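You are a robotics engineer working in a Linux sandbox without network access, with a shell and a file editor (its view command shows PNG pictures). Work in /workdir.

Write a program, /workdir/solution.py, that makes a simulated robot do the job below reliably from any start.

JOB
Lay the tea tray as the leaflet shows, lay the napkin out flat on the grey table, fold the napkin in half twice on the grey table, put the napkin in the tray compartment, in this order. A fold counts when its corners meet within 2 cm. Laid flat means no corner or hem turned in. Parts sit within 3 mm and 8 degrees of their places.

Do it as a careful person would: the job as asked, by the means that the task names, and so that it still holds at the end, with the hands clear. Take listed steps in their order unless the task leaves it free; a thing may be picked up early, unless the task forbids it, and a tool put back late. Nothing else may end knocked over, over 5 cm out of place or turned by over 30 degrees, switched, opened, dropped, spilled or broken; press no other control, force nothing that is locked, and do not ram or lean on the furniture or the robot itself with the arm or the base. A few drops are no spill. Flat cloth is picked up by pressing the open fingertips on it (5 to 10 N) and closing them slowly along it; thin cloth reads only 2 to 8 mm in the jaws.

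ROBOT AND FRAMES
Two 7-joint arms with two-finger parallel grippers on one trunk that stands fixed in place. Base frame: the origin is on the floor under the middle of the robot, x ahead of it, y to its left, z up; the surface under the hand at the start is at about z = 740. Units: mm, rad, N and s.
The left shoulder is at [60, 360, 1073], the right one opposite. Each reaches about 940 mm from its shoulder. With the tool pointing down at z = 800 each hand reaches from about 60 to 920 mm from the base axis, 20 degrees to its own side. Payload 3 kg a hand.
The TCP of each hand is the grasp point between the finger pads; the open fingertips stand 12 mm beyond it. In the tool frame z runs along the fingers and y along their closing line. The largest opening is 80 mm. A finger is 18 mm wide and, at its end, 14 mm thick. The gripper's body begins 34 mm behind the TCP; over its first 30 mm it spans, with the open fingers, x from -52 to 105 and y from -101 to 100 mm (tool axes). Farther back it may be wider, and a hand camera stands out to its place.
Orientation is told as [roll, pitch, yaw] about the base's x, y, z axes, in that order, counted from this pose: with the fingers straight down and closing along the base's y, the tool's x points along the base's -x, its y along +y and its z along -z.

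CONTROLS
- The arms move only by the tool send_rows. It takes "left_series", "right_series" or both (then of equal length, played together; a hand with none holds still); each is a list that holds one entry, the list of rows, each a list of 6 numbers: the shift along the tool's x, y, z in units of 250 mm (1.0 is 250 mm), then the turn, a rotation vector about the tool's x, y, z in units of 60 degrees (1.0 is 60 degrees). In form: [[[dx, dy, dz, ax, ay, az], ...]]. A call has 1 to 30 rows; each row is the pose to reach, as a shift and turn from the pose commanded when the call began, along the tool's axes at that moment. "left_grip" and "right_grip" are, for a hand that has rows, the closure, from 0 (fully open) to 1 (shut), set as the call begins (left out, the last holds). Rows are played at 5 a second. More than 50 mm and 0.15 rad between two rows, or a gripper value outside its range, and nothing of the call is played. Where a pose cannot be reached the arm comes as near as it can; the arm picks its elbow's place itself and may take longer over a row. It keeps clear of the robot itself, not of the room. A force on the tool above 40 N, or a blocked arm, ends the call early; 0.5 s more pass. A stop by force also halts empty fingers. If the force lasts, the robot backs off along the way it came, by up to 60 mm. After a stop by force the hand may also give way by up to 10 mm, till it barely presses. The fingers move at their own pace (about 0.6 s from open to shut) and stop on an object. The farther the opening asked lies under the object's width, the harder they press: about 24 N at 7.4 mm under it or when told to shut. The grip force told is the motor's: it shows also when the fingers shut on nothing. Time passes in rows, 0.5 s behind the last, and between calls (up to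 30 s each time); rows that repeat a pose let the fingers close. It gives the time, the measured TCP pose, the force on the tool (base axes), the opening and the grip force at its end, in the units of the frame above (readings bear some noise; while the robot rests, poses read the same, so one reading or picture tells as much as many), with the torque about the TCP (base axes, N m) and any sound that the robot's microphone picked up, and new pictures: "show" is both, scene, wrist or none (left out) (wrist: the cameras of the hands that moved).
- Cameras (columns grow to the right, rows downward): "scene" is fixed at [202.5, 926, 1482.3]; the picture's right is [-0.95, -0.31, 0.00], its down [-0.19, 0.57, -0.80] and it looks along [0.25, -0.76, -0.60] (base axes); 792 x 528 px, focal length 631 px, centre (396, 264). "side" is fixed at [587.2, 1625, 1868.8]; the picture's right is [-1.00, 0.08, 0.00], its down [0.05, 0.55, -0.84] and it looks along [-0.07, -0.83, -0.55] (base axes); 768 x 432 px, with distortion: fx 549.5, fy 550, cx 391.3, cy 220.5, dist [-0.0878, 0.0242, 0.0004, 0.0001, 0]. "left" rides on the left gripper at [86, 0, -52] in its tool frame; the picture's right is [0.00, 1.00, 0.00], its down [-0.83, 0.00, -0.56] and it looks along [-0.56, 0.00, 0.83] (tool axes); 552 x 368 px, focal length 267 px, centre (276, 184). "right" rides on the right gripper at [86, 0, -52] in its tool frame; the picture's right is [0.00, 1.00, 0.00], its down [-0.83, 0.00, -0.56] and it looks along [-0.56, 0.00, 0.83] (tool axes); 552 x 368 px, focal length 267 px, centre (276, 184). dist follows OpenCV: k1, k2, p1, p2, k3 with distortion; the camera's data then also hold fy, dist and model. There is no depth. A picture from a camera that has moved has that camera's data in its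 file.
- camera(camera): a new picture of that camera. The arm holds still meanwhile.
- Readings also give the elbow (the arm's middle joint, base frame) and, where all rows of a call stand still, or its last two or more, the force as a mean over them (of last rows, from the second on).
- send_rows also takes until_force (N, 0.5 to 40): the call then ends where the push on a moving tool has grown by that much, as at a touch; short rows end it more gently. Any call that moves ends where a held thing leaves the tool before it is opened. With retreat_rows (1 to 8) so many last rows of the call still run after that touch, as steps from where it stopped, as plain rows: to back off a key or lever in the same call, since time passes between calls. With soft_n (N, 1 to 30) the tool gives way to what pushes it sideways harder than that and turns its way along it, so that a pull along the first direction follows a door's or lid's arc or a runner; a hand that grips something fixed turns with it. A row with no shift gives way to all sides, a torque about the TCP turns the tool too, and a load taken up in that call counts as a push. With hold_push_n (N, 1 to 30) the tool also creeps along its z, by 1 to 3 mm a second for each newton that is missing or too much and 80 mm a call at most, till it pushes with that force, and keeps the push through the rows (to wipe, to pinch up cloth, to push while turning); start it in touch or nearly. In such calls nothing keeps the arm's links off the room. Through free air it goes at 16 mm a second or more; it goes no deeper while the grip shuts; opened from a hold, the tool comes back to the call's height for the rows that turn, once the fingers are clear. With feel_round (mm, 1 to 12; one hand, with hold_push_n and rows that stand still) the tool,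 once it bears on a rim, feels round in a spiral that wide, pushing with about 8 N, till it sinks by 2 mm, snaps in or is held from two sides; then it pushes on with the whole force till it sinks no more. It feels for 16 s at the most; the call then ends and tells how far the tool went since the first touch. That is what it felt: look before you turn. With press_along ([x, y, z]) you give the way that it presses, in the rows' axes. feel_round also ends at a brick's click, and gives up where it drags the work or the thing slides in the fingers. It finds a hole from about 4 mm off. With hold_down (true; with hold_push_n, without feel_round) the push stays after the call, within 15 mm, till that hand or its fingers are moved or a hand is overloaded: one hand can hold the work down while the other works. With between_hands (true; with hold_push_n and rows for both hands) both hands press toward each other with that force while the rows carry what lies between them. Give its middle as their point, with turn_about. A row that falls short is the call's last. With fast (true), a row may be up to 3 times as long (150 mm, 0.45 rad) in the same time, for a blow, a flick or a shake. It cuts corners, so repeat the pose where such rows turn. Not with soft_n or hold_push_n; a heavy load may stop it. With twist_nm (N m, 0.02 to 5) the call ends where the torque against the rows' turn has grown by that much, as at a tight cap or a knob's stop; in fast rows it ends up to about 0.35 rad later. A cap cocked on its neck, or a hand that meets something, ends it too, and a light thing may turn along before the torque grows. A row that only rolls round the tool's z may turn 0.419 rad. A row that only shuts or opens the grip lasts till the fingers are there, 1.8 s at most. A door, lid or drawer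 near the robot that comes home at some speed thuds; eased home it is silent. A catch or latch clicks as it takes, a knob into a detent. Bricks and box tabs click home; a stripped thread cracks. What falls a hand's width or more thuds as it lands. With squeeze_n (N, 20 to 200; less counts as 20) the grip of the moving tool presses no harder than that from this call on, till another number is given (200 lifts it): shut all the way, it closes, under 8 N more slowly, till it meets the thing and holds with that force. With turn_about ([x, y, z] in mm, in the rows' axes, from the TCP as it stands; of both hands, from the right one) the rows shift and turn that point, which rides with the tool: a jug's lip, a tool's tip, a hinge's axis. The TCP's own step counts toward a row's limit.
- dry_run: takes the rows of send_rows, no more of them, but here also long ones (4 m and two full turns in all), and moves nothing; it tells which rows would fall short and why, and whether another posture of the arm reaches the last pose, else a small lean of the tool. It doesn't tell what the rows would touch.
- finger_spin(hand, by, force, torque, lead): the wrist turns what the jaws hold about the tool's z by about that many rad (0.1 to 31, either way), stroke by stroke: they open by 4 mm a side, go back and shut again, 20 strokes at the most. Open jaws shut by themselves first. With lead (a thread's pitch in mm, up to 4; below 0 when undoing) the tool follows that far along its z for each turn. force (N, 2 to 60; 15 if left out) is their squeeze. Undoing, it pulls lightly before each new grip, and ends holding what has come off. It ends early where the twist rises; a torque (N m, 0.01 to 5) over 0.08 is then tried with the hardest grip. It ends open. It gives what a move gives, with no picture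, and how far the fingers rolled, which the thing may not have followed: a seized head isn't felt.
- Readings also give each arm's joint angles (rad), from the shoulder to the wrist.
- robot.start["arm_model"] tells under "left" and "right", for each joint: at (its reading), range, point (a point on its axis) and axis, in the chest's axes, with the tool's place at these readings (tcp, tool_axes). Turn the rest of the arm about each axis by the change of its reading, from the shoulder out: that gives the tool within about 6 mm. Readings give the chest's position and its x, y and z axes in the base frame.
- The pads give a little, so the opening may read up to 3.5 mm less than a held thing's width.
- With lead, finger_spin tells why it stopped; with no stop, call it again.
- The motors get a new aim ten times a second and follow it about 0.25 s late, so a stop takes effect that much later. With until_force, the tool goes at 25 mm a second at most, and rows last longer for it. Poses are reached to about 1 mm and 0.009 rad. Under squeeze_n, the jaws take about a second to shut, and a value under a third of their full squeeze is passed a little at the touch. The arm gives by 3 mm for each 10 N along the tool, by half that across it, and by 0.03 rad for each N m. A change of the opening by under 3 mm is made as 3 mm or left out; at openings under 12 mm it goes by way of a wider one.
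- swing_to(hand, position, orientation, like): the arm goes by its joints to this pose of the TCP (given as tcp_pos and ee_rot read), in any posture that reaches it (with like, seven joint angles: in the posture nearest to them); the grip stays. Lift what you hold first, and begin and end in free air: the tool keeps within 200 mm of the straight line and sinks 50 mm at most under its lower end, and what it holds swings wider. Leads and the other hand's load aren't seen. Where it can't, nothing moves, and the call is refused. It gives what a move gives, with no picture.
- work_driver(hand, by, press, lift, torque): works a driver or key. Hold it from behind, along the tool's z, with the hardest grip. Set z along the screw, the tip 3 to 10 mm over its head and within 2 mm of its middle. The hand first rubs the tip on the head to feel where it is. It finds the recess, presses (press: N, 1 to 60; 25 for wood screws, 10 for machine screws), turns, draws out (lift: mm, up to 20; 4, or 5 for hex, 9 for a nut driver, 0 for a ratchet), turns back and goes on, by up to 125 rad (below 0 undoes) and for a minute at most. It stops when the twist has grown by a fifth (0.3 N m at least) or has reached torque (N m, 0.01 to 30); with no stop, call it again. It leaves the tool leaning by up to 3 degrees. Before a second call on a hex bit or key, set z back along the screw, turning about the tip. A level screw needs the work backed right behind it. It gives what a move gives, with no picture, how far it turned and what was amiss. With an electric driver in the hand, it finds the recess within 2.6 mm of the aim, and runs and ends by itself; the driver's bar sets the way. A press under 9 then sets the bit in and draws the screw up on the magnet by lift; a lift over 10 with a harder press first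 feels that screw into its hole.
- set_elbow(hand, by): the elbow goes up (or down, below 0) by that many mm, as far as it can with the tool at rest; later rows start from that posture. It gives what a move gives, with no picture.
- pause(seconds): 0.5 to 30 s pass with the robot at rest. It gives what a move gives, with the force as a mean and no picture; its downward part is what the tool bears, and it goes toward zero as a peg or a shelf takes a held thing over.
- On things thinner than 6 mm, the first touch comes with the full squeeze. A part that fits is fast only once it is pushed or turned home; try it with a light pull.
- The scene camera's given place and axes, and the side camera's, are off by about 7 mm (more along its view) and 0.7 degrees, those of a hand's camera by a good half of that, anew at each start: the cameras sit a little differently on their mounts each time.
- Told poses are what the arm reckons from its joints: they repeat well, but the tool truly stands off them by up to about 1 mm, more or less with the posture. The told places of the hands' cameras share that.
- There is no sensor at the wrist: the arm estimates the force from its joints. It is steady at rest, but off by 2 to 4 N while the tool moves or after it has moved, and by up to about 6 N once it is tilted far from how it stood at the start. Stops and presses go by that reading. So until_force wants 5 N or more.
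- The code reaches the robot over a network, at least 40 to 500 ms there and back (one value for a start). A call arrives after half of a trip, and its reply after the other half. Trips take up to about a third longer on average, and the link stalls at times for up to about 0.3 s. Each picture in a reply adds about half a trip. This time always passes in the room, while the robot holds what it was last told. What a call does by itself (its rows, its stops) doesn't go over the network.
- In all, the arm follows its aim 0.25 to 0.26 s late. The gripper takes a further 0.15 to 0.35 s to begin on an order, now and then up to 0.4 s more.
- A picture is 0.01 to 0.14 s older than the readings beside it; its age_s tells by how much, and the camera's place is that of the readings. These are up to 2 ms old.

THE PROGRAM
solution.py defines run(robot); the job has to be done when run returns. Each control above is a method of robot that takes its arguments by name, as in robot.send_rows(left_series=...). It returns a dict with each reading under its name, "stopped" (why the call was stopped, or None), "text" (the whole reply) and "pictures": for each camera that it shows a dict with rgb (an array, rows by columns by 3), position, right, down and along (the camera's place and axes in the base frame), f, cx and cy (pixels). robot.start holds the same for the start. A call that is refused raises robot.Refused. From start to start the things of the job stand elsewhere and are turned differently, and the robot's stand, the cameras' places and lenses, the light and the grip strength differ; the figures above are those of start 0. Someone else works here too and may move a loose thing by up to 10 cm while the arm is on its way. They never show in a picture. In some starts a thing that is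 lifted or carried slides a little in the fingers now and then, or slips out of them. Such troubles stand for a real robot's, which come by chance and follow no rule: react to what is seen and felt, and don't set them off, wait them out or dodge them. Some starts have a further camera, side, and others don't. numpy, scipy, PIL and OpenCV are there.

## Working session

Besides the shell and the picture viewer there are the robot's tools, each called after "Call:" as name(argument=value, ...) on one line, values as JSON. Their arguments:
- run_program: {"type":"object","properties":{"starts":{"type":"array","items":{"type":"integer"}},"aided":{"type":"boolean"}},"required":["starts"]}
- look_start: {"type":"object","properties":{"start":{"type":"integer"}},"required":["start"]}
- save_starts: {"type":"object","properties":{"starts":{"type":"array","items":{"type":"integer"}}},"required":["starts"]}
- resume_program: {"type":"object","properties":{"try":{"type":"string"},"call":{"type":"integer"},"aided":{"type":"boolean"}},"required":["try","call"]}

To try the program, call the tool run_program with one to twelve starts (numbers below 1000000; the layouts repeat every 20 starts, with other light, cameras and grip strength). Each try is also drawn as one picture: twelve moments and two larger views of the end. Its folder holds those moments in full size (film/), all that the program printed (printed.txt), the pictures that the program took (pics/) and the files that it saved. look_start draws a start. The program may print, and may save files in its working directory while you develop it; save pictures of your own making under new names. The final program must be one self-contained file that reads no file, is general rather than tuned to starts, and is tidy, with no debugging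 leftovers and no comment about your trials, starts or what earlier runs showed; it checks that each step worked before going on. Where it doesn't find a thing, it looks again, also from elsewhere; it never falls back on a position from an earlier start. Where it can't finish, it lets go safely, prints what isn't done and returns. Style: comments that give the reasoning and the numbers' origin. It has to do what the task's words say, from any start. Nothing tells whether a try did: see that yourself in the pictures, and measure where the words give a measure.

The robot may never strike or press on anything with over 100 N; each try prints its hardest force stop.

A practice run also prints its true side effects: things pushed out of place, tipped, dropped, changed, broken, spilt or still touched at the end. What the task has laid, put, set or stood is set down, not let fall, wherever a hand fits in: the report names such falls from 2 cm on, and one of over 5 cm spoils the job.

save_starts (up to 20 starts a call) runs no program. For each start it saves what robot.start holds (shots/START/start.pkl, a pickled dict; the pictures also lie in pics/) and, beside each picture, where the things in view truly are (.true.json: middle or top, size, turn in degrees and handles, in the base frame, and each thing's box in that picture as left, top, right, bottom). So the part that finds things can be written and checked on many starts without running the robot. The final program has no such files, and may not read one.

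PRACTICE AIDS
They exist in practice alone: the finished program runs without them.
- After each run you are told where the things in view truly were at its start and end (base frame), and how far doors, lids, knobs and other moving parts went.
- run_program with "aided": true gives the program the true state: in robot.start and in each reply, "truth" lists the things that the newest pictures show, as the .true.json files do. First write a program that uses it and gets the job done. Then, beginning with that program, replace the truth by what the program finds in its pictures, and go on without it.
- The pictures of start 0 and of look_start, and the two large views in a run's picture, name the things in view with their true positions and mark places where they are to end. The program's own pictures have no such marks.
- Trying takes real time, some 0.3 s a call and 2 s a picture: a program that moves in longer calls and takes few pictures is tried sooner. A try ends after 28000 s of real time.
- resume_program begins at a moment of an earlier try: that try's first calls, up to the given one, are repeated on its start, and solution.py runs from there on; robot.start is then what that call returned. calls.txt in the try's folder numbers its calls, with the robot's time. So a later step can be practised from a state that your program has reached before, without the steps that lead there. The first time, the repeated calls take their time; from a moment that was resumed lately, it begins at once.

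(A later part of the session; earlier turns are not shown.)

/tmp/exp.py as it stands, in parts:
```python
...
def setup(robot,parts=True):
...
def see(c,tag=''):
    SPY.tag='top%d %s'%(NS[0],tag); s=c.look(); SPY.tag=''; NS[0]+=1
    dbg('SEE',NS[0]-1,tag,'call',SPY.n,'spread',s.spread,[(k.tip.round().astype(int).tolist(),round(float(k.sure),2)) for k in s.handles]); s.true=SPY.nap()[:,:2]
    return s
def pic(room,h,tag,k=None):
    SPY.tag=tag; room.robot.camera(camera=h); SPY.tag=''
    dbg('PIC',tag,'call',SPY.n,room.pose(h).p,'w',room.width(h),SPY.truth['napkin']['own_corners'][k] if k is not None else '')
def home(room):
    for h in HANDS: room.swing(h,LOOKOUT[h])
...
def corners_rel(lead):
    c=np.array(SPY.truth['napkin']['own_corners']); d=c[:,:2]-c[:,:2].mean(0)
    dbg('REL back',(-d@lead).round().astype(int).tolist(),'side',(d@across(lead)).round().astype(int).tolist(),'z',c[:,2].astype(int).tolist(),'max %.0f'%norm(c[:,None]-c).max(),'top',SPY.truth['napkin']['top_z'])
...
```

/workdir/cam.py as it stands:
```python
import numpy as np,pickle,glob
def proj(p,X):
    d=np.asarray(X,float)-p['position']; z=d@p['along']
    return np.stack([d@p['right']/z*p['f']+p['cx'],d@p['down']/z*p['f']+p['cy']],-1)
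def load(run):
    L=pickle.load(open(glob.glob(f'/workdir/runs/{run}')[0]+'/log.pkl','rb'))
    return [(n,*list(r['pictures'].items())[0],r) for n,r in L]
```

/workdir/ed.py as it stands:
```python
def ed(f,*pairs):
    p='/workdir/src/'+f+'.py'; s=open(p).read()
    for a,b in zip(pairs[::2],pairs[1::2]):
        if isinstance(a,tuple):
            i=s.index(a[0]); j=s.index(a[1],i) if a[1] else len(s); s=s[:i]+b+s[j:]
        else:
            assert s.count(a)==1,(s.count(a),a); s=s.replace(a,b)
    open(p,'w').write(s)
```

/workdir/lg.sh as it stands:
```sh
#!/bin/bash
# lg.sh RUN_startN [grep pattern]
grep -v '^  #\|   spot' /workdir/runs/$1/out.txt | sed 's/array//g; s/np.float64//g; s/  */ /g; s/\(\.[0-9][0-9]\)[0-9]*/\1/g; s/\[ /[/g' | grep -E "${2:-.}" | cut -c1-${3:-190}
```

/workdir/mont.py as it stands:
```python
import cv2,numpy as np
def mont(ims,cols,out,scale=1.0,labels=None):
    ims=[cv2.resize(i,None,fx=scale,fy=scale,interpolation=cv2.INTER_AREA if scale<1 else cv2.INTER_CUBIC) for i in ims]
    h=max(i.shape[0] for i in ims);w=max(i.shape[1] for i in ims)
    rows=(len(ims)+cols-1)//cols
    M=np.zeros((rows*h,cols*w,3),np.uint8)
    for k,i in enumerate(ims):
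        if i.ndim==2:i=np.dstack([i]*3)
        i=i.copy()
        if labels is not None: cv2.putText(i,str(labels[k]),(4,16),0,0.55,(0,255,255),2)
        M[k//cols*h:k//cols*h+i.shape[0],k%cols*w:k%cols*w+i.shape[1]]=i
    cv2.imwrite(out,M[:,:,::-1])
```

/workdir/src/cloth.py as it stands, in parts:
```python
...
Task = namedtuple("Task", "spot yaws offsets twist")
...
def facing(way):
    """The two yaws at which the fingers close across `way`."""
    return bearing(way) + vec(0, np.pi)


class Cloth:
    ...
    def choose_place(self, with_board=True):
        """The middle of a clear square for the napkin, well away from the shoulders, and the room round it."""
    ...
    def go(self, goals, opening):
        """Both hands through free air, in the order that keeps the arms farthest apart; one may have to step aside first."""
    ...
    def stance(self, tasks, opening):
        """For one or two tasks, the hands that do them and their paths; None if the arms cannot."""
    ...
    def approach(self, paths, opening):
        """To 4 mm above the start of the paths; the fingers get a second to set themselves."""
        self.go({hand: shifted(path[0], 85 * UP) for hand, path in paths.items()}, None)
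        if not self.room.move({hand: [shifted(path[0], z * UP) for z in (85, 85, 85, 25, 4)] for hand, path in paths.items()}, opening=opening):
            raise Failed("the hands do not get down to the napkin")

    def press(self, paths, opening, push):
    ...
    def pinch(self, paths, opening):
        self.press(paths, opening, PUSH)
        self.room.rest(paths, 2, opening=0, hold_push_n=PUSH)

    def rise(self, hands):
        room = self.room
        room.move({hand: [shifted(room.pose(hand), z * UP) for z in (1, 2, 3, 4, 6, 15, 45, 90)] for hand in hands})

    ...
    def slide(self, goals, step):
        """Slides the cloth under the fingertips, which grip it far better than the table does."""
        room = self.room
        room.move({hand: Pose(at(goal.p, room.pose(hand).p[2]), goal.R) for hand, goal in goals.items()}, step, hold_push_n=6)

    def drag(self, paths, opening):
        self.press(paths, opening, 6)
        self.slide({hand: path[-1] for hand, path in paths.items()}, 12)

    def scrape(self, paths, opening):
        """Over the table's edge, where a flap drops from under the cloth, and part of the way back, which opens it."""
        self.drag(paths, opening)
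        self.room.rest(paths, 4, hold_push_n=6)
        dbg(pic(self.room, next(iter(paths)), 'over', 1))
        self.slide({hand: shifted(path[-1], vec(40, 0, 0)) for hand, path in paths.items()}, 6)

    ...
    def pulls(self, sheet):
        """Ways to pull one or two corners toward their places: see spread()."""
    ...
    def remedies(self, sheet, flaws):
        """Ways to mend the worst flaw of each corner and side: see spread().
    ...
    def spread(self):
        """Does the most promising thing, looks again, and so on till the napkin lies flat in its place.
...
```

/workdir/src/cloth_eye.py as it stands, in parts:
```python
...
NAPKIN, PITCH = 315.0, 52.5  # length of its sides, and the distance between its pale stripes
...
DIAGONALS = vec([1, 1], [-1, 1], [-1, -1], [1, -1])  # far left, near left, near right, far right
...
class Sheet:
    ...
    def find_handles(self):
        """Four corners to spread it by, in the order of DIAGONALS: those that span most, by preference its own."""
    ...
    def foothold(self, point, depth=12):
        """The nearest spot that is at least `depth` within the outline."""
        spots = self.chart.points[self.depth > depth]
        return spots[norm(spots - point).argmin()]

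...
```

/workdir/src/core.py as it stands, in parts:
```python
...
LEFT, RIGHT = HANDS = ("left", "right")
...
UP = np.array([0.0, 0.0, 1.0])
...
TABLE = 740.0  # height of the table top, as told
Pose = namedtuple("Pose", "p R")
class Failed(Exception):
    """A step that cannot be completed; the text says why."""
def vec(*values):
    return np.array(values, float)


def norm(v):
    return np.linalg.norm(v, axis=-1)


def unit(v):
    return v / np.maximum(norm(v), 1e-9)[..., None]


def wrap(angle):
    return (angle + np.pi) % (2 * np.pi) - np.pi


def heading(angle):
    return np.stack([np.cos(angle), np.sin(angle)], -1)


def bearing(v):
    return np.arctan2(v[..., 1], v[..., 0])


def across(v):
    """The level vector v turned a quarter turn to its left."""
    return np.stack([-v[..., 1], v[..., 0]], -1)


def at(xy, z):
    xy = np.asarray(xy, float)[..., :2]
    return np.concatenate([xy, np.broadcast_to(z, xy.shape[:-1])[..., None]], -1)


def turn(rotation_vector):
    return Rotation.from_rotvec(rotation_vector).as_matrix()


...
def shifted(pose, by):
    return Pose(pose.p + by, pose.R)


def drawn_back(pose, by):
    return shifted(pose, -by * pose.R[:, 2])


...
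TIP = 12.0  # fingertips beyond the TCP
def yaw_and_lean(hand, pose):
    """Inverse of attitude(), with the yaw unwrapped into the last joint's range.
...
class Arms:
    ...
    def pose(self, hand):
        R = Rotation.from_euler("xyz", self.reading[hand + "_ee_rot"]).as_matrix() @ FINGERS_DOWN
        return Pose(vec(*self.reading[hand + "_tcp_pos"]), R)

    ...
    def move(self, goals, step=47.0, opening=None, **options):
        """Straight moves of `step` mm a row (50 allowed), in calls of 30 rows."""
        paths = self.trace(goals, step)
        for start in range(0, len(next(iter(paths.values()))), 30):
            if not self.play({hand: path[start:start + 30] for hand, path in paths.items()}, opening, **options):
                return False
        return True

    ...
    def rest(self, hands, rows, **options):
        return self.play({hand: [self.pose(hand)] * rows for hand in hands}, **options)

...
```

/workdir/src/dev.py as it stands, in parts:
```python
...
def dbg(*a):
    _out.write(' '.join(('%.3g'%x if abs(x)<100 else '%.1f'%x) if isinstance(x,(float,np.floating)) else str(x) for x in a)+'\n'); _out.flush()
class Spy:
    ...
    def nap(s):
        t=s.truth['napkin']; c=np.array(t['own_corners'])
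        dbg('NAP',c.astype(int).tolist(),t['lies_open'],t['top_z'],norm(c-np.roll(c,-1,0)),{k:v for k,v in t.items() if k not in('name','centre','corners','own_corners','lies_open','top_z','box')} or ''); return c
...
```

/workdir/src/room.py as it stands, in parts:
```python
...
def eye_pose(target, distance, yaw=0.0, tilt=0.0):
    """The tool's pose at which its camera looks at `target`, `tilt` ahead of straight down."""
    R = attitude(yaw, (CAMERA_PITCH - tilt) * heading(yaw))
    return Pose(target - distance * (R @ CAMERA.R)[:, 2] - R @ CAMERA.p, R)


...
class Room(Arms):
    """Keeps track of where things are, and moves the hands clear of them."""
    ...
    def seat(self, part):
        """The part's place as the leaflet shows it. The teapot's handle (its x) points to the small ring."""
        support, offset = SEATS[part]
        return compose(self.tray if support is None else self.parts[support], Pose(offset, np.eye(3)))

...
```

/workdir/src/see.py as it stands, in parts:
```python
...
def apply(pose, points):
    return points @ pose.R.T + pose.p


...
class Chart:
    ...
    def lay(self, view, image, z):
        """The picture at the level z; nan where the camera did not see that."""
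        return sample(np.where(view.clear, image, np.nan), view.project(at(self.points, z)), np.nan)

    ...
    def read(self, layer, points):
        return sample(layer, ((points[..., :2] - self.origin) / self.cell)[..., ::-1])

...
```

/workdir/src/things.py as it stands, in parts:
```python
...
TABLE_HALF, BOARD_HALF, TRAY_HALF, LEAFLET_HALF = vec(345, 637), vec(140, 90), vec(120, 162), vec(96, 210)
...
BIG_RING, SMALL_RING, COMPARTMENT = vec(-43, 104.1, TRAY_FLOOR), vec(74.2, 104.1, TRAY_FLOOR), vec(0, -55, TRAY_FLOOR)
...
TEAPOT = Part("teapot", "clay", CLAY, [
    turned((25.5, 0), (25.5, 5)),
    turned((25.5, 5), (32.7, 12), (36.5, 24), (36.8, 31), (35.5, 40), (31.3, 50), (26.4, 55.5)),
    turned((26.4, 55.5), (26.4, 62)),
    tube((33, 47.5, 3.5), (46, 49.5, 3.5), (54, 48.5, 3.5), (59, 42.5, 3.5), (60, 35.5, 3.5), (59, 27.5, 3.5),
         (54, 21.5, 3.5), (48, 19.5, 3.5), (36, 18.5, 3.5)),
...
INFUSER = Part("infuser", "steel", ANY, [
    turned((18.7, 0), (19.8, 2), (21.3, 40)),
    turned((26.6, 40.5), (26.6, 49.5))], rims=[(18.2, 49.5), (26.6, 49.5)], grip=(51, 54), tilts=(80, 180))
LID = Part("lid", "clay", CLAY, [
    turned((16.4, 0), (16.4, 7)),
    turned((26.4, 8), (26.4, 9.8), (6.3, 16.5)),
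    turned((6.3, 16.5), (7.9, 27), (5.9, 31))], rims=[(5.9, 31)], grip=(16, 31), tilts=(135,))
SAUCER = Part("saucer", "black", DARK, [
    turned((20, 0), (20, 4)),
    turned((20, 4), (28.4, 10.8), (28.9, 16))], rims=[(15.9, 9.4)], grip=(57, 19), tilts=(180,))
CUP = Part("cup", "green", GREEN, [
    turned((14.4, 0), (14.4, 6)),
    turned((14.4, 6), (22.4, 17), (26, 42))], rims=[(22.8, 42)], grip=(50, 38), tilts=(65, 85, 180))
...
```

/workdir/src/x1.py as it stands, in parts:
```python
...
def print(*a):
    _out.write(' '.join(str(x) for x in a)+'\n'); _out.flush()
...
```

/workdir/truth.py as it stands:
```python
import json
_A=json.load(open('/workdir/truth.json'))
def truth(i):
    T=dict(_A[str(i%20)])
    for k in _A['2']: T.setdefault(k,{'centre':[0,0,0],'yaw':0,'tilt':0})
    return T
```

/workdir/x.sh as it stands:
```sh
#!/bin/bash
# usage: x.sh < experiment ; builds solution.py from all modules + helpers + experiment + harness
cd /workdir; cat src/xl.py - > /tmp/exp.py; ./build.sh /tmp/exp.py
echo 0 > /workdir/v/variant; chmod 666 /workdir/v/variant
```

View /workdir/v/a.jpg

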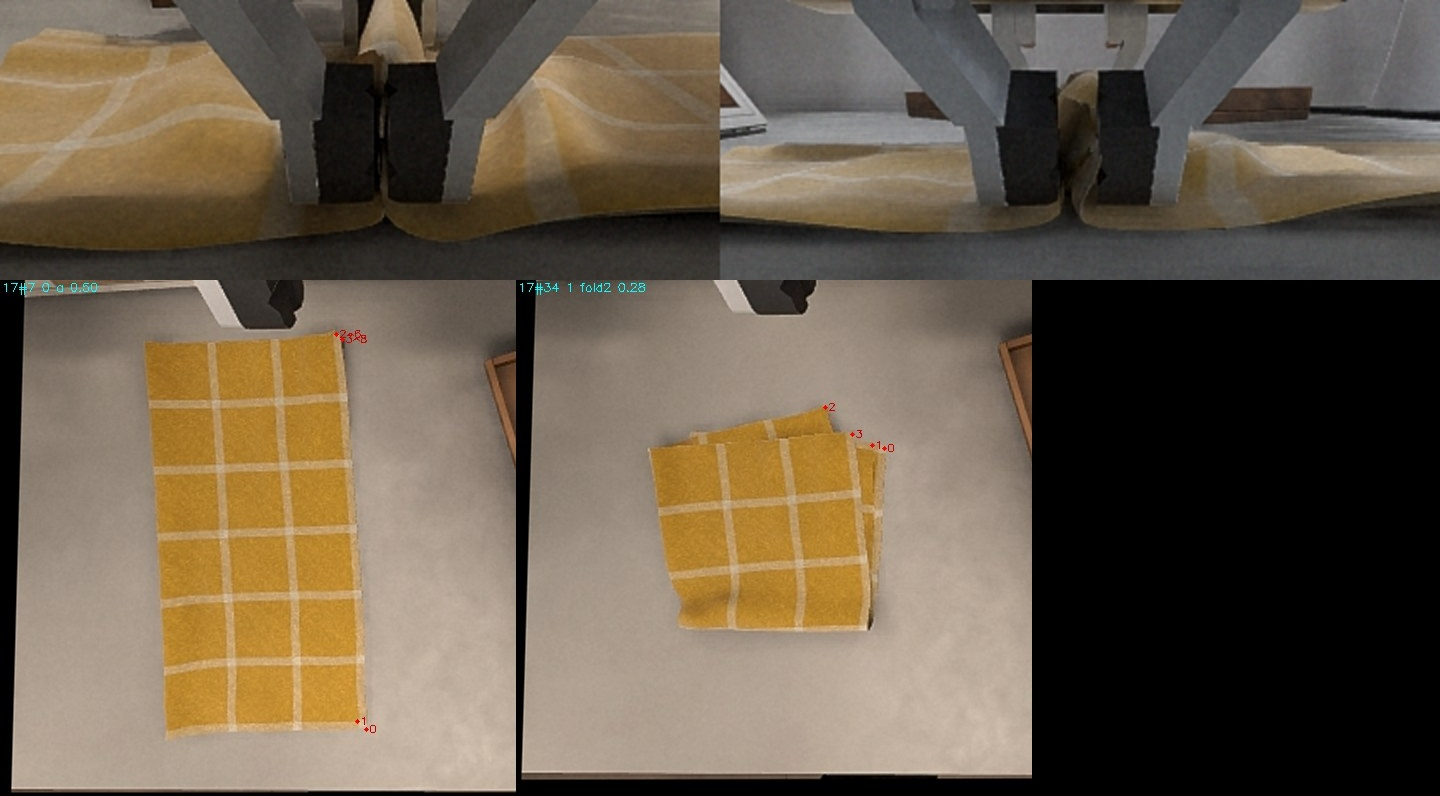

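```bash
cd /workdir; grep "_grip': 1.0" runs/042_start4/out.txt | sed 's/send_rows {[^}]*}//'| cut -c1-170; ./lg.sh 033_start13 "MID|SEE 7"; cat lib.py; cat > /tmp/t1.py <<'E'
exec(open('/workdir/lib.py').read())
import json
TR=json.load(open('/workdir/truth.json'))
class FR:
    start={}
def mk(n,stacked=True):
    room=Room(FR()); T=TR[str(n)]
    P=lambda n,dy=0:Pose(at(T[n].get('centre',T[n].get('top')),740),turn(np.radians(T[n]['yaw']+dy)*UP))
    room.table=P('grey table',-90); room.tray=P('tea tray'); room.leaflet=P('leaflet',90); room.board=P('white parts board',90)
    for p in (TEAPOT,INFUSER,LID,SAUCER,CUP): room.parts[p]=room.seat(p)
    c=Cloth(room); c.place,m=c.choose_place(); return room,c,m,T
if __name__=='__main__':
  for n in range(20):
    room,c,m,T=mk(n); p2,m2=c.choose_place(False)
    print(n,'place',c.place,round(m),'noboard',p2,round(m2),'edge',round(room.table.p[0]-345),'leaf',round(room.leaflet.p[0]-LEAFLET_HALF[0]),round(room.leaflet.p[1]),'tray',room.tray.p[:2],T['tea tray']['yaw'],'board',room.board.p[:2],'nap',T['napkin']['centre'][:2],'left',round(room.table.p[1]+637))
E
python3 /tmp/t1.py
```

```text
  #16   L[539.1,188.3,756.7][0.01,-0.5,-1.68] w7.2 F[-0.44,-1.1,21.72] R[529.7,64.8,754.3][-0.01,-0.01,1.47] w2.9 F[0.1,2.22,18.19] t241.4   rt74 
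MID [480. -46.] 27.4
SEE 7 draback call 143 spread 1.04 [([648, 101], 1.0), ([335, 134], 1.0), ([289, -179], 1.0), ([605, -221], 1.0)]
# dev: load the src modules into one namespace
import os,glob,pickle
def dbg(*a): pass
for _f in ('core','see','things','room','parts','cloth_eye','cloth'):
    if os.path.exists(f'/workdir/src/{_f}.py'): exec(compile(open(f'/workdir/src/{_f}.py').read(),_f+'.py','exec'))
from cam import load
from mont import mont
from truth import truth
np.set_printoptions(suppress=True,precision=2,linewidth=220)
def draw(pic,view,items,scale=2,crop=None):
    im=cv2.resize(pic['rgb'],None,fx=scale,fy=scale,interpolation=cv2.INTER_CUBIC)
    for pose,model in items:
        for e in model(view,pose):
            for u in view.project(apply(pose,e.points)):
                if abs(u).max()<2000: cv2.circle(im,tuple(np.round(((u+.5)*scale-.5)*16).astype(int)),16,(0,255,255),-1,cv2.LINE_AA,4)
    return im
0 place [546. 128.] 26 noboard [546. 128.] 26 edge 290 leaf 739 147 tray [ 492. -179.] -89.0 board [515. 439.] nap [588.0, 83.0] left 695
1 place [558.  80.] 4 noboard [540. 104.] 25 edge 290 leaf 729 5 tray [ 511. -281.] -25.0 board [491. 333.] nap [556.0, -19.0] left 595
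2 place [546.  86.] 33 noboard [546.  86.] 33 edge 290 leaf 745 131 tray [ 515. -254.] 79.0 board [483. 425.] nap [503.0, 99.0] left 695
3 place [504. 146.] 25 noboard [504. 152.] 29 edge 240 leaf 694 18 tray [ 483. -212.] -173.0 board [473. 427.] nap [467.0, 115.0] left 695
4 place [528. 116.] 28 noboard [528. 116.] 28 edge 240 leaf 713 93 tray [ 487. -267.] -155.0 board [449. 469.] nap [508.0, 66.0] left 695
5 place [534.  80.] -7 noboard [498. 116.] 27 edge 240 leaf 699 -62 tray [ 496. -260.] 162.0 board [463. 329.] nap [473.0, 58.0] left 645Traceback (most recent call last):
  File "/tmp/t1.py", line 14, in <module>
    room,c,m,T=mk(n); p2,m2=c.choose_place(False)
               ~~^^^
  File "/tmp/t1.py", line 9, in mk
    room.table=P('grey table',-90); room.tray=P('tea tray'); room.leaflet=P('leaflet',90); room.board=P('white parts board',90)
                                                                                                      ~^^^^^^^^^^^^^^^^^^^^^^^^
  File "/tmp/t1.py", line 8, in <lambda>
    P=lambda n,dy=0:Pose(at(T[n].get('centre',T[n].get('top')),740),turn(np.radians(T[n]['yaw']+dy)*UP))
                            ~^^^
KeyError: 'white parts board'
```

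```bash
cd /workdir; python3 - <<'E'
import json
T=json.load(open('truth.json'))
for n in range(20):
    m=[k for k in T['0'] if k not in T[str(n)]]
    if m: print(n,m)
E
grep -h "MOUNT left" runs/*_start6/out.txt runs/*_start26/out.txt 2>/dev/null| head -2; ls shots | tr '\n' ' '; cat truth.py | head -20
```

```text
6 ['white parts board']
15 ['white parts board']
0 1 10 11 12 13 14 15 16 17 18 19 2 3 4 5 6 7 8 9 import json
_A=json.load(open('/workdir/truth.json'))
def truth(i):
    T=dict(_A[str(i%20)])
    for k in _A['2']: T.setdefault(k,{'centre':[0,0,0],'yaw':0,'tilt':0})
    return T
```

```bash
cd /workdir; python3 - <<'E'
import json,numpy as np
T=json.load(open('truth.json'))
for n in ('6','15'):
    print(n,[T[n][k]['centre'] for k in ('clay teapot','tea infuser','teapot lid','cup saucer','tea cup')])
E
sed -i "s/room.board=P('white parts board',90)/room.board=P('white parts board',90) if 'white parts board' in T else Pose(at(np.mean([T[k]['centre'] for k in ('clay teapot','tea infuser','teapot lid','cup saucer','tea cup')],0),740),np.eye(3))/" /tmp/t1.py; python3 /tmp/t1.py | tail -14; cp /tmp/t1.py /workdir/lay.py
```

```text
6 [[619.0, 446.0, 779.0], [468.0, 464.0, 773.0], [469.0, 380.0, 763.0], [349.0, 388.0, 756.0], [395.0, 476.0, 769.0]]
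15 [[643.0, 421.0, 779.0], [507.0, 497.0, 773.0], [518.0, 344.0, 761.0], [430.0, 351.0, 756.0], [414.0, 512.0, 769.0]]
6 place [486. 122.] 26 noboard [486. 122.] 26 edge 290 leaf 673 78 tray [ 522. -230.] 1.0 board [460.  430.8] nap [560.0, 68.0] left 695
7 place [ 738. -226.] 34 noboard [ 738. -226.] 34 edge 240 leaf 647 182 tray [ 424. -111.] 0.0 board [427. 463.] nap [521.0, 92.0] left 745
8 place [504.  32.] 25 noboard [504.  32.] 27 edge 240 leaf 697 -51 tray [ 464. -320.] -3.0 board [492. 321.] nap [468.0, 31.0] left 595
9 place [564. 158.] -11 noboard [552. 248.] 25 edge 290 leaf 731 -11 tray [ 555. -164.] -9.0 board [523. 404.] nap [533.0, 80.0] left 695
10 place [510.  98.] 15 noboard [498. 110.] 28 edge 240 leaf 702 17 tray [ 466. -241.] -109.0 board [447. 371.] nap [432.0, -5.0] left 645
11 place [564. 164.] 6 noboard [552. 188.] 28 edge 290 leaf 748 -5 tray [ 508. -182.] 118.0 board [477. 417.] nap [575.0, 106.0] left 695
12 place [558. 224.] -5 noboard [546. 254.] 19 edge 290 leaf 741 39 tray [ 502. -114.] -54.0 board [511. 468.] nap [521.0, 111.0] left 745
13 place [480. -46.] 27 noboard [480.   2.] 30 edge 240 leaf 674 -33 tray [ 512. -479.] 5.0 board [435. 242.] nap [526.0, -53.0] left 545
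14 place [540. 134.] 28 noboard [540. 134.] 28 edge 240 leaf 726 89 tray [ 461. -254.] -140.0 board [437. 476.] nap [465.0, 148.0] left 745
15 place [564. 158.] 20 noboard [564. 176.] 38 edge 290 leaf 759 0 tray [ 543. -220.] 27.0 board [502.4 425. ] nap [566.0, 38.0] left 695
16 place [480.  38.] 26 noboard [480.  38.] 26 edge 290 leaf 666 125 tray [ 548. -278.] -83.0 board [496. 441.] nap [521.0, 157.0] left 745
17 place [462.   8.] 25 noboard [462.   8.] 25 edge 240 leaf 656 77 tray [ 471. -337.] -73.0 board [470. 365.] nap [511.0, 36.0] left 645
18 place [540.  80.] 35 noboard [540.  80.] 35 edge 290 leaf 746 113 tray [ 530. -303.] 163.0 board [510. 406.] nap [519.0, 101.0] left 695
19 place [546. 140.] 8 noboard [528. 164.] 28 edge 290 leaf 714 97 tray [ 524. -216.] -18.0 board [509. 410.] nap [580.0, 80.0] left 695
```

```bash
cd /workdir; grep -h "blocked" runs/03[23]_*/out.txt | sed 's/.*stopped in/stopped in/' | cut -c1-200; python3 - <<'E'
import re,glob
for f in sorted(glob.glob('/workdir/runs/03[23]_*/out.txt')):
    for l in open(f):
        m=re.search(r"hold_push_n': 6}  L(\[.*?\])(\[.*?\]).* R(\[.*?\])(\[.*?\])",l)
        if m:
            L,a,R,b=map(eval,m.groups())
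            if R[1]-L[1]>120: print(f.split('/')[3],l.split()[0],L[:2],a,R[:2],b,'BLOCK' if 'blocked' in l else '')
E
```

```text
stopped in row 8 (right hand): the arm was blocked; the commanded pose is now the measured one  rt155 
stopped in row 9 (right hand): the arm was blocked (forearm on the other arm); the commanded pose is now the measured one  rt377 
032_start13 #34 [384.0, -142.0] [-0.0, -0.49, -0.0] [568.3, 18.0] [-0.0, -0.0, 1.05] 
032_start13 #35 [338.5, -191.2] [0.0, -0.51, 0.1] [625.0, 76.4] [0.0, 0.01, 0.32] 
032_start4 #88 [669.4, -23.8] [-0.0, 0.0, -0.0] [365.2, 211.7] [0.0, 0.0, 0.53] 
032_start4 #89 [672.4, -25.9] [0.0, -0.0, 0.05] [374.8, 248.2] [0.0, -0.01, 0.34] 
033_start13 #18 [387.4, -143.3] [-0.01, -0.5, 0.16] [605.7, 43.9] [-0.01, 0.5, -0.35] 
033_start14 #56 [560.6, -46.5] [-0.0, 0.0, -2.61] [357.3, 216.5] [0.0, -0.25, 0.0] 
033_start14 #57 [641.8, -41.1] [0.0, -0.0, -2.45] [379.0, 262.6] [0.0, -0.25, -0.01] BLOCK
033_start14 #269 [478.0, -11.7] [0.0, 0.0, 2.61] [342.0, 295.4] [0.0, -0.25, 0.0] 
033_start14 #270 [571.9, -41.9] [-0.0, -0.0, 2.73] [347.2, 297.4] [-0.0, -0.25, -0.08] 
033_start18 #148 [561.4, -37.7] [0.0, 0.0, -3.14] [345.6, 239.9] [-0.0, -0.0, -0.0] 
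033_start18 #149 [656.4, -58.3] [-0.0, -0.0, -3.06] [367.5, 218.9] [0.0, 0.0, 0.07] BLOCK
```

```bash
cd /workdir; python3 - <<'E'
from ed import ed
ed('cloth_eye',"        self.handles = self.find_handles()\n","""        self.handles = self.find_handles()
        self.tips = vec(*(corner.tip for corner in self.handles))
        self.skew = norm(self.tips[0] - self.tips[2]) - norm(self.tips[1] - self.tips[3])
""",
"        tips, depths = vec(*(corner.tip for corner in self.handles)), np.arange(-40, 400)\n        for a, b, c, d in (np.roll(tips,",
"        depths = np.arange(-40, 400)\n        for a, b, c, d in (np.roll(self.tips,",
"    def flaws(self):",'''    def mirror_line(self, side, spare):
        """Points along the fold that halves the side after corner `side`, leaving that corner's half `spare` longer."""
        a, b, c, d = np.roll(self.tips, -side, 0)
        breadth, length = a + d - b - c, c + d - a - b
        line = unit(norm(length) * length - norm(breadth) * across(breadth))
        return self.tips.mean(0) - spare * across(line) + np.arange(-200, 200)[:, None] * line

    def flaws(self):''')
ed('cloth',
"then go through `offsets` while it turns by `twist`.","then go through `offsets`, turned by `twists`.",
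'"spot yaws offsets twist"','"spot yaws offsets twists"',
"at(np.linspace(0 * shift, shift, 4), height), twist)","at(np.linspace(0 * shift, shift, 4), height), np.linspace(0, twist, 4))",
"(0, 0.25, -0.25, 0.5, -0.5)):","(0, 0.13, -0.13, 0.28, -0.28, 0.5, -0.5)):",
"zip(task.offsets, np.linspace(yaw, yaw + task.twist, len(task.offsets)))]","zip(task.offsets, yaw + task.twists)]",
"- 2 * abs(pitch) -","- 4 * pitch ** 2 -",
"itertools.product((0.2, 3, 12), repeat=2)","itertools.product((0.2, 1.2, 2.6, 12), repeat=2)",
"""                    if gap > 25:
""","""                    crossed = max(right.p[1] - left.p[1] for left, right in zip(paths[LEFT], paths[RIGHT]))
                    if gap > 25 and crossed < 170:  # farther crossed, the forearms meet
""",
("    def pinch(self","    def rise"),'''    def pinch(self, paths, opening, push=PUSH):
        self.press(paths, opening, push)
        self.room.rest(paths, 2, opening=0, hold_push_n=push)

''',
("    def scrape","    def skim"),'''    def scrape(self, paths, opening):
        """Over the table's edge, where a flap drops from under the cloth, and back, which opens it."""
        [path] = paths.values()
        self.drag(paths, opening)
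        self.room.rest(paths, 4, hold_push_n=6)
        self.slide({hand: shifted(path[-1], vec(40, 0, 0)) for hand in paths}, 6)
        # Pushed any farther the cloth would crumple, so it is towed the rest of the way by its far part.
        way = (path[0].p - path[-1].p)[:2] - vec(40, 0)
        if tow := self.stance([stroke(fingertips(path[-1]) + vec(40 + 190, 0), way, facing(way))], opening):
            self.rise()
            self.drag(tow, opening)

''',
("    def rise","    # ----"),'''    def rise(self):
        """Slowly off the cloth, so that the arm does not spring aside as it is relieved."""
        room = self.room
        if low := {hand: room.pose(hand) for hand in HANDS if room.pose(hand).p[2] < TABLE + 80}:
            room.move({hand: [shifted(pose, z * UP) for z in (1, 2, 3, 4, 6, 15, 45, 90)] for hand, pose in low.items()})

''',
"def stroke(",'''def fingertips(pose):
    return drawn_back(pose, -TIP).p[:2]


def stroke(''',
"""        table = self.room.table
        for part in range(8):""",'''        table = self.room.table
        if abs(sheet.skew) > SKEW:
            ends = sheet.tips[int(sheet.skew > 0)::2]
            for inset in (20, 60, 100):
                yield min(abs(sheet.skew), 20) - inset / 100, self.drag, "square", [
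                    stroke(sheet.foothold(end - inset * way), way * min(abs(sheet.skew) / 4 + 3, 14))
                    for end, way in zip(ends, unit(ends - ends[::-1]))], 0
        for part in range(8):''',
"PUSH = 8.0","SKEW = 8.0  # the most that the diagonals may differ: folded, the corners miss each other by half of that\nPUSH = 8.0",
("            astray = self.place","            # What has not"),'''            astray = norm(self.place + DIAGONALS * NAPKIN / 2 - sheet.tips).max()
            dbg("STATE skew", sheet.skew, "astray", astray)
            if not flaws and sheet.spread > 0.98 and astray < 30 and abs(sheet.skew) < SKEW + 3 * tried[self.drag, "square"]:
                return sheet
            choices = list(self.pulls(sheet)) + (list(self.remedies(sheet, flaws)) if sheet.spread > 0.8 else [])
''',
"            self.rise(paths)\n        raise","            self.rise()\n        raise",
("    def fold(self",None),'''    def carry(self, paths):
        """Takes the pinched cloth along the paths and lets go of it at their ends."""
        room = self.room
        room.move({hand: path[1:3] for hand, path in paths.items()}, step=20)
        dbg(pic(room, RIGHT, 'hang'), SPY.nap()[0, 0])
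        room.move({hand: path[3:] for hand, path in paths.items()}, step=20)
        room.rest(paths, 2, opening=30)
        self.rise()

    def fold(self, sheet, side, spare, insets, opening, push):
        """Lifts the cloth by both ends of the fold, so that its halves hang together, and lays it down trailing."""
        line = sheet.mirror_line(side, spare)
        depth, way = sheet.chart.read(sheet.depth, line), line[1] - line[0]
        spots = line[depth > insets[0]][0], line[depth > insets[1]][-1]
        offsets = vec(*(at(ahead * across(way), height) for ahead, height in [(0, 0), (0, 45), (0, 165)] + LANDING))
        paths = self.stance([Task(spot, facing(way), offsets, np.zeros(len(offsets))) for spot in spots], opening)
        if not paths:
            raise Failed("the hands cannot get at the fold")
        self.pinch(paths, opening, push)
        dbg("AIM", [float((fingertips(self.room.pose(h)) - line[0]) @ across(way)) for h in HANDS], setattr(self, 'lead', across(way)), [pic(self.room, h, 'shut') for h in HANDS], SPY.nap()[0, 0])
        self.carry(paths)
        return np.mean([fingertips(path[-1]) for path in paths.values()], 0), across(way)

    def stow(self, sheet, spine, lead):
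        room, plans = self.room, []
        spine = spine + across(lead) * ((sheet.middle - spine) @ across(lead))
        goal = apply(room.tray, COMPARTMENT) - at(spine, TABLE)
        for twist in sorted(wrap(bearing(room.tray.R[:, 0]) - bearing(lead)) + np.arange(-2, 3) * np.pi, key=abs):
            landing = [goal + at((ahead - 15) * heading(bearing(lead) + twist), height) for ahead, height in LANDING]
            offsets = vec(0 * UP, 45 * UP, 250 * UP, at(landing[0], 250), *landing) + 0.1 * UP
            if paths := self.stance([Task(spine, facing(across(lead)), offsets, twist * (np.arange(len(offsets)) > 2))], 50):
                break
        else:
            raise Failed("the hand cannot get from the napkin to the compartment")
        self.approach(paths, 50)
        room.rest(paths, 8, opening=0)
        dbg(pic(room, RIGHT, 'gripped'))
        self.carry(paths)
''',
"PUSH = 8.0","""# Hanging cloth is laid down through these points (ahead, height). They keep the hand 135 mm, half the
# napkin less what is in the fingers, from where the hem lands, so that the cloth is always drawn and never pushed.
LANDING = [(-140, 165), (-60, 115), (20, 65), (70, 5)]
PUSH = 8.0""")
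E
cat > /tmp/t2.py <<'E'
__name__='x'; exec(open('/workdir/lay.py').read())
import time
for n in range(20):
    room,c,m,T=mk(n); out=[]; t=time.time()
    if n==7: c.place=vec(460,210)
    for way,half,mid in ((vec(1,0),(147,147),c.place),(vec(0,1),(57,65),c.place+vec(0,12))):
        offsets = vec(*(at(ahead * across(way), height) for ahead, height in [(0, 0), (0, 45), (0, 165)] + LANDING))
        p=c.stance([Task(s, facing(way), offsets, np.zeros(len(offsets))) for s in (mid-half[0]*way,mid+half[1]*way)],50)
        out.append(None if not p else ' '.join('%s%d y%.1f l%s'%(h[0],p[h][0].p[0],yaw_and_lean(h,p[h][0])[0],(yaw_and_lean(h,p[h][0])[1]@way).round(2)) for h in HANDS))
    class S: middle=c.place+vec(0,12)
    def ap(paths,o): raise KeyError({h:(round(yaw_and_lean(h,p[0])[0],1),round(yaw_and_lean(h,p[-1])[0],1),round(norm(yaw_and_lean(h,p[0])[1]),2)) for h,p in paths.items()})
    c.approach=ap
    try: c.stow(S,S.middle-vec(70,0),vec(-1,0))
    except Exception as e: out.append(str(e).replace('np.float64',''))
    print(n,c.place,*out,'%.1f'%(time.time()-t),sep=' | ')
E
python3 /tmp/t2.py
```

```text
0 | [546. 128.] | l693 y0.0 l0.0 r393 y0.0 l-0.5 | l546 y-1.6 l0.28 r546 y1.6 l-0.28 | {'right': ((1.6), (0.0), (0.0))} | 0.9
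1 | [558.  80.] | l703 y0.0 l-0.13 r405 y0.0 l-0.5 | l558 y-1.6 l0.5 r558 y1.6 l-0.13 | {'right': ((1.6), (1.1), (0.0))} | 0.8
2 | [546.  86.] | l693 y0.0 l0.0 r393 y0.0 l-0.5 | l546 y-1.6 l0.28 r546 y1.6 l-0.28 | {'right': ((1.6), (2.9), (0.0))} | 0.7
3 | [504. 146.] | l651 y-0.0 l0.0 r351 y0.0 l-0.5 | l504 y-1.6 l0.28 r504 y1.6 l-0.28 | {'right': ((1.6), (1.7), (0.0))} | 0.9
4 | [528. 116.] | l675 y0.0 l0.0 r375 y0.0 l-0.5 | l528 y-1.6 l0.5 r528 y1.6 l-0.13 | {'right': ((1.6), (2.0), (0.0))} | 0.9
5 | [534.  80.] | None | l534 y-1.6 l0.5 r534 y1.6 l-0.13 | {'right': ((1.6), (1.3), (0.0))} | 0.8
6 | [486. 122.] | l633 y-0.0 l0.0 r333 y0.0 l-0.5 | l486 y-1.6 l0.28 r486 y1.6 l-0.28 | {'right': ((1.6), (1.6), (0.0))} | 0.8
7 | [460. 210.] | l605 y0.0 l-0.13 r307 y0.0 l-0.5 | l460 y-1.6 l0.28 r460 y1.6 l-0.13 | {'right': ((1.6), (1.6), (0.0))} | 0.7
8 | [504.  32.] | l651 y0.0 l0.0 r351 y0.0 l-0.5 | l504 y-1.6 l0.28 r504 y1.6 l-0.28 | {'right': ((1.6), (1.5), (0.0))} | 1.2
9 | [564. 158.] | l709 y-0.0 l-0.13 r411 y0.0 l-0.5 | l564 y-1.6 l0.5 r564 y1.6 l-0.13 | {'right': ((1.6), (1.4), (0.0))} | 0.7
10 | [510.  98.] | l657 y0.0 l0.0 r357 y0.0 l-0.5 | l510 y-1.6 l0.28 r510 y1.6 l-0.28 | {'left': ((-1.6), (-0.3), (0.0))} | 1.0
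11 | [564. 164.] | l709 y-0.0 l-0.13 r411 y0.0 l-0.5 | l564 y-1.6 l0.5 r564 y1.6 l-0.13 | {'right': ((1.6), (0.5), (0.0))} | 0.5
12 | [558. 224.] | None | None | {'right': ((1.6), (0.6), (0.0))} | 0.4
13 | [480. -46.] | l327 y0.0 l-0.5 r627 y0.0 l0.0 | l480 y-1.6 l0.28 r480 y1.6 l-0.28 | {'right': ((1.6), (1.7), (0.0))} | 0.8
14 | [540. 134.] | l687 y0.0 l0.0 r387 y0.0 l-0.5 | l540 y-1.6 l0.28 r540 y1.6 l-0.28 | {'left': ((-1.6), (-0.9), (0.0))} | 1.0
15 | [564. 158.] | l711 y-0.0 l0.0 r411 y0.0 l-0.5 | l564 y-1.6 l0.5 r564 y1.6 l-0.13 | {'right': ((1.6), (2.0), (0.0))} | 0.6
16 | [480.  38.] | l628 y0.0 l0.13 r329 y0.0 l-0.28 | l480 y-1.6 l0.28 r480 y1.6 l-0.28 | {'right': ((1.6), (3.3), (0.0))} | 0.8
17 | [462.   8.] | l309 y-0.0 l-0.5 r609 y0.0 l0.0 | l462 y-1.6 l0.28 r462 y1.6 l-0.28 | {'right': ((1.6), (0.3), (0.13))} | 0.8
18 | [540.  80.] | l687 y0.0 l0.0 r387 y0.0 l-0.5 | l540 y-1.6 l0.28 r540 y1.6 l-0.28 | {'right': ((1.6), (1.3), (0.0))} | 1.0
19 | [546. 140.] | l693 y-0.0 l0.0 r393 y0.0 l-0.5 | l546 y-1.6 l0.5 r546 y1.6 l-0.13 | {'right': ((1.6), (1.3), (0.0))} | 1.1
```

```bash
cd /workdir; python3 - <<'E'
from ed import ed
ed('cloth',"min(gap, 60) / 30","min(gap, 60) / 100","gap > 25 and","gap > 28 and")
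ed('xl',("def fold_x","def variant"),"",("def fold_paths","def corners_rel"),"",("def stow_x",None),'''def fold1(c,s):
    spine,lead=c.fold(s,1,4,(13,13),44,15); s=see(c,'fold1'); return s
def fold2(c,s):
    spine,lead=c.fold(s,2,4,(20,13),64,18); s=see(c,'fold2'); corners_rel(lead); return s,spine,lead
def stow(c,s,spine,lead):
    room=c.room; c.stow(s,spine,lead); c.go({RIGHT:eye_pose(apply(room.tray,COMPARTMENT),300)},80); pic(room,RIGHT,'stowed')
    t=SPY.truth['napkin']; tx=room.tray.R[:2,0]; corners_rel(tx*np.sign(tx@(vec(*t['centre'])-np.mean(t['own_corners'],0))[:2]))
''')
E
cat > /tmp/e1.py <<'E'
def run(robot):
    room,c=setup(robot); home(room)
    s=c.spread()
    stow(c,*fold2(c,fold1(c,s)))
E
./x.sh < /tmp/e1.py; python3 mock.py 033_4 2>&1 | tail -5; grep -E "^(DO|STATE|AIM|REL)" /tmp/m_start4/out.txt | cut -c1-150
```

```text
1838 solution.py
    a, b, c, d = tips[fours.T]
                 ~~~~^^^^^^^^^
IndexError: arrays used as indices must be of integer (or boolean) type


STATE skew -1.42 astray 198.3
DO drag (2, 3) 749.4 ['left', 'right'] [([431.0, 43.0], [-53.0, -82.0]), ([547.0, -32.0], [84.0, -54.0])] None
STATE skew -92.6 astray 220.8
DO drag (0, 1) 517.5 ['left', 'right'] [([538.0, 118.0], [73.0, 68.0]), ([419.0, 121.0], [-29.0, 96.0])] None
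STATE skew -61.4 astray 103.4
DO drag (0, 2) 118.9 ['left', 'right'] [([610.0, 186.0], [71.0, 69.0]), ([343.0, -4.0], [17.0, -0.0])] None
STATE skew 20.9 astray 35.4
DO drag 2 32 ['left', 'right'] [([512.0, 220.0], [3.0, 25.0]), ([485.0, -26.0], [-3.0, -25.0])] None
STATE skew 11.1 astray 28.8
DO drag (0, 3) 14.4 ['left', 'right'] [([685.0, 246.0], [-0.0, 18.0]), ([651.0, -46.0], [24.0, 11.0])] None
STATE skew -22 astray 109.9
DO drag (1, 2) 88.3 ['left', 'right'] [([387.0, 216.0], [-3.0, 23.0]), ([365.0, 75.0], [-16.0, -46.0])] None
STATE skew 28.6 astray 134.6
DO drag (1, 3) 525.6 ['left', 'right'] [([467.0, 189.0], [-55.0, 39.0]), ([566.0, 48.0], [74.0, -49.0])] None
```

```bash
cd /workdir; python3 - <<'E'
from ed import ed
ed('cloth_eye',"        contour = max(contours, key=cv2.contourArea)\n","""        if max(map(cv2.contourArea, contours), default=0) < 0.05 * NAPKIN ** 2:  # a heap covers a quarter
            raise Failed("the napkin is not to be seen")
        contour = max(contours, key=cv2.contourArea)
""")
E
sed 's/s=c.spread()/s=see(c)/' /tmp/e1.py | ./x.sh; python3 mock.py 032_4 115 2>&1 | tail -5; ./x.sh < /tmp/e1.py
```

```text
1840 solution.py
calls 52 time 5 ok
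1840 solution.py
```

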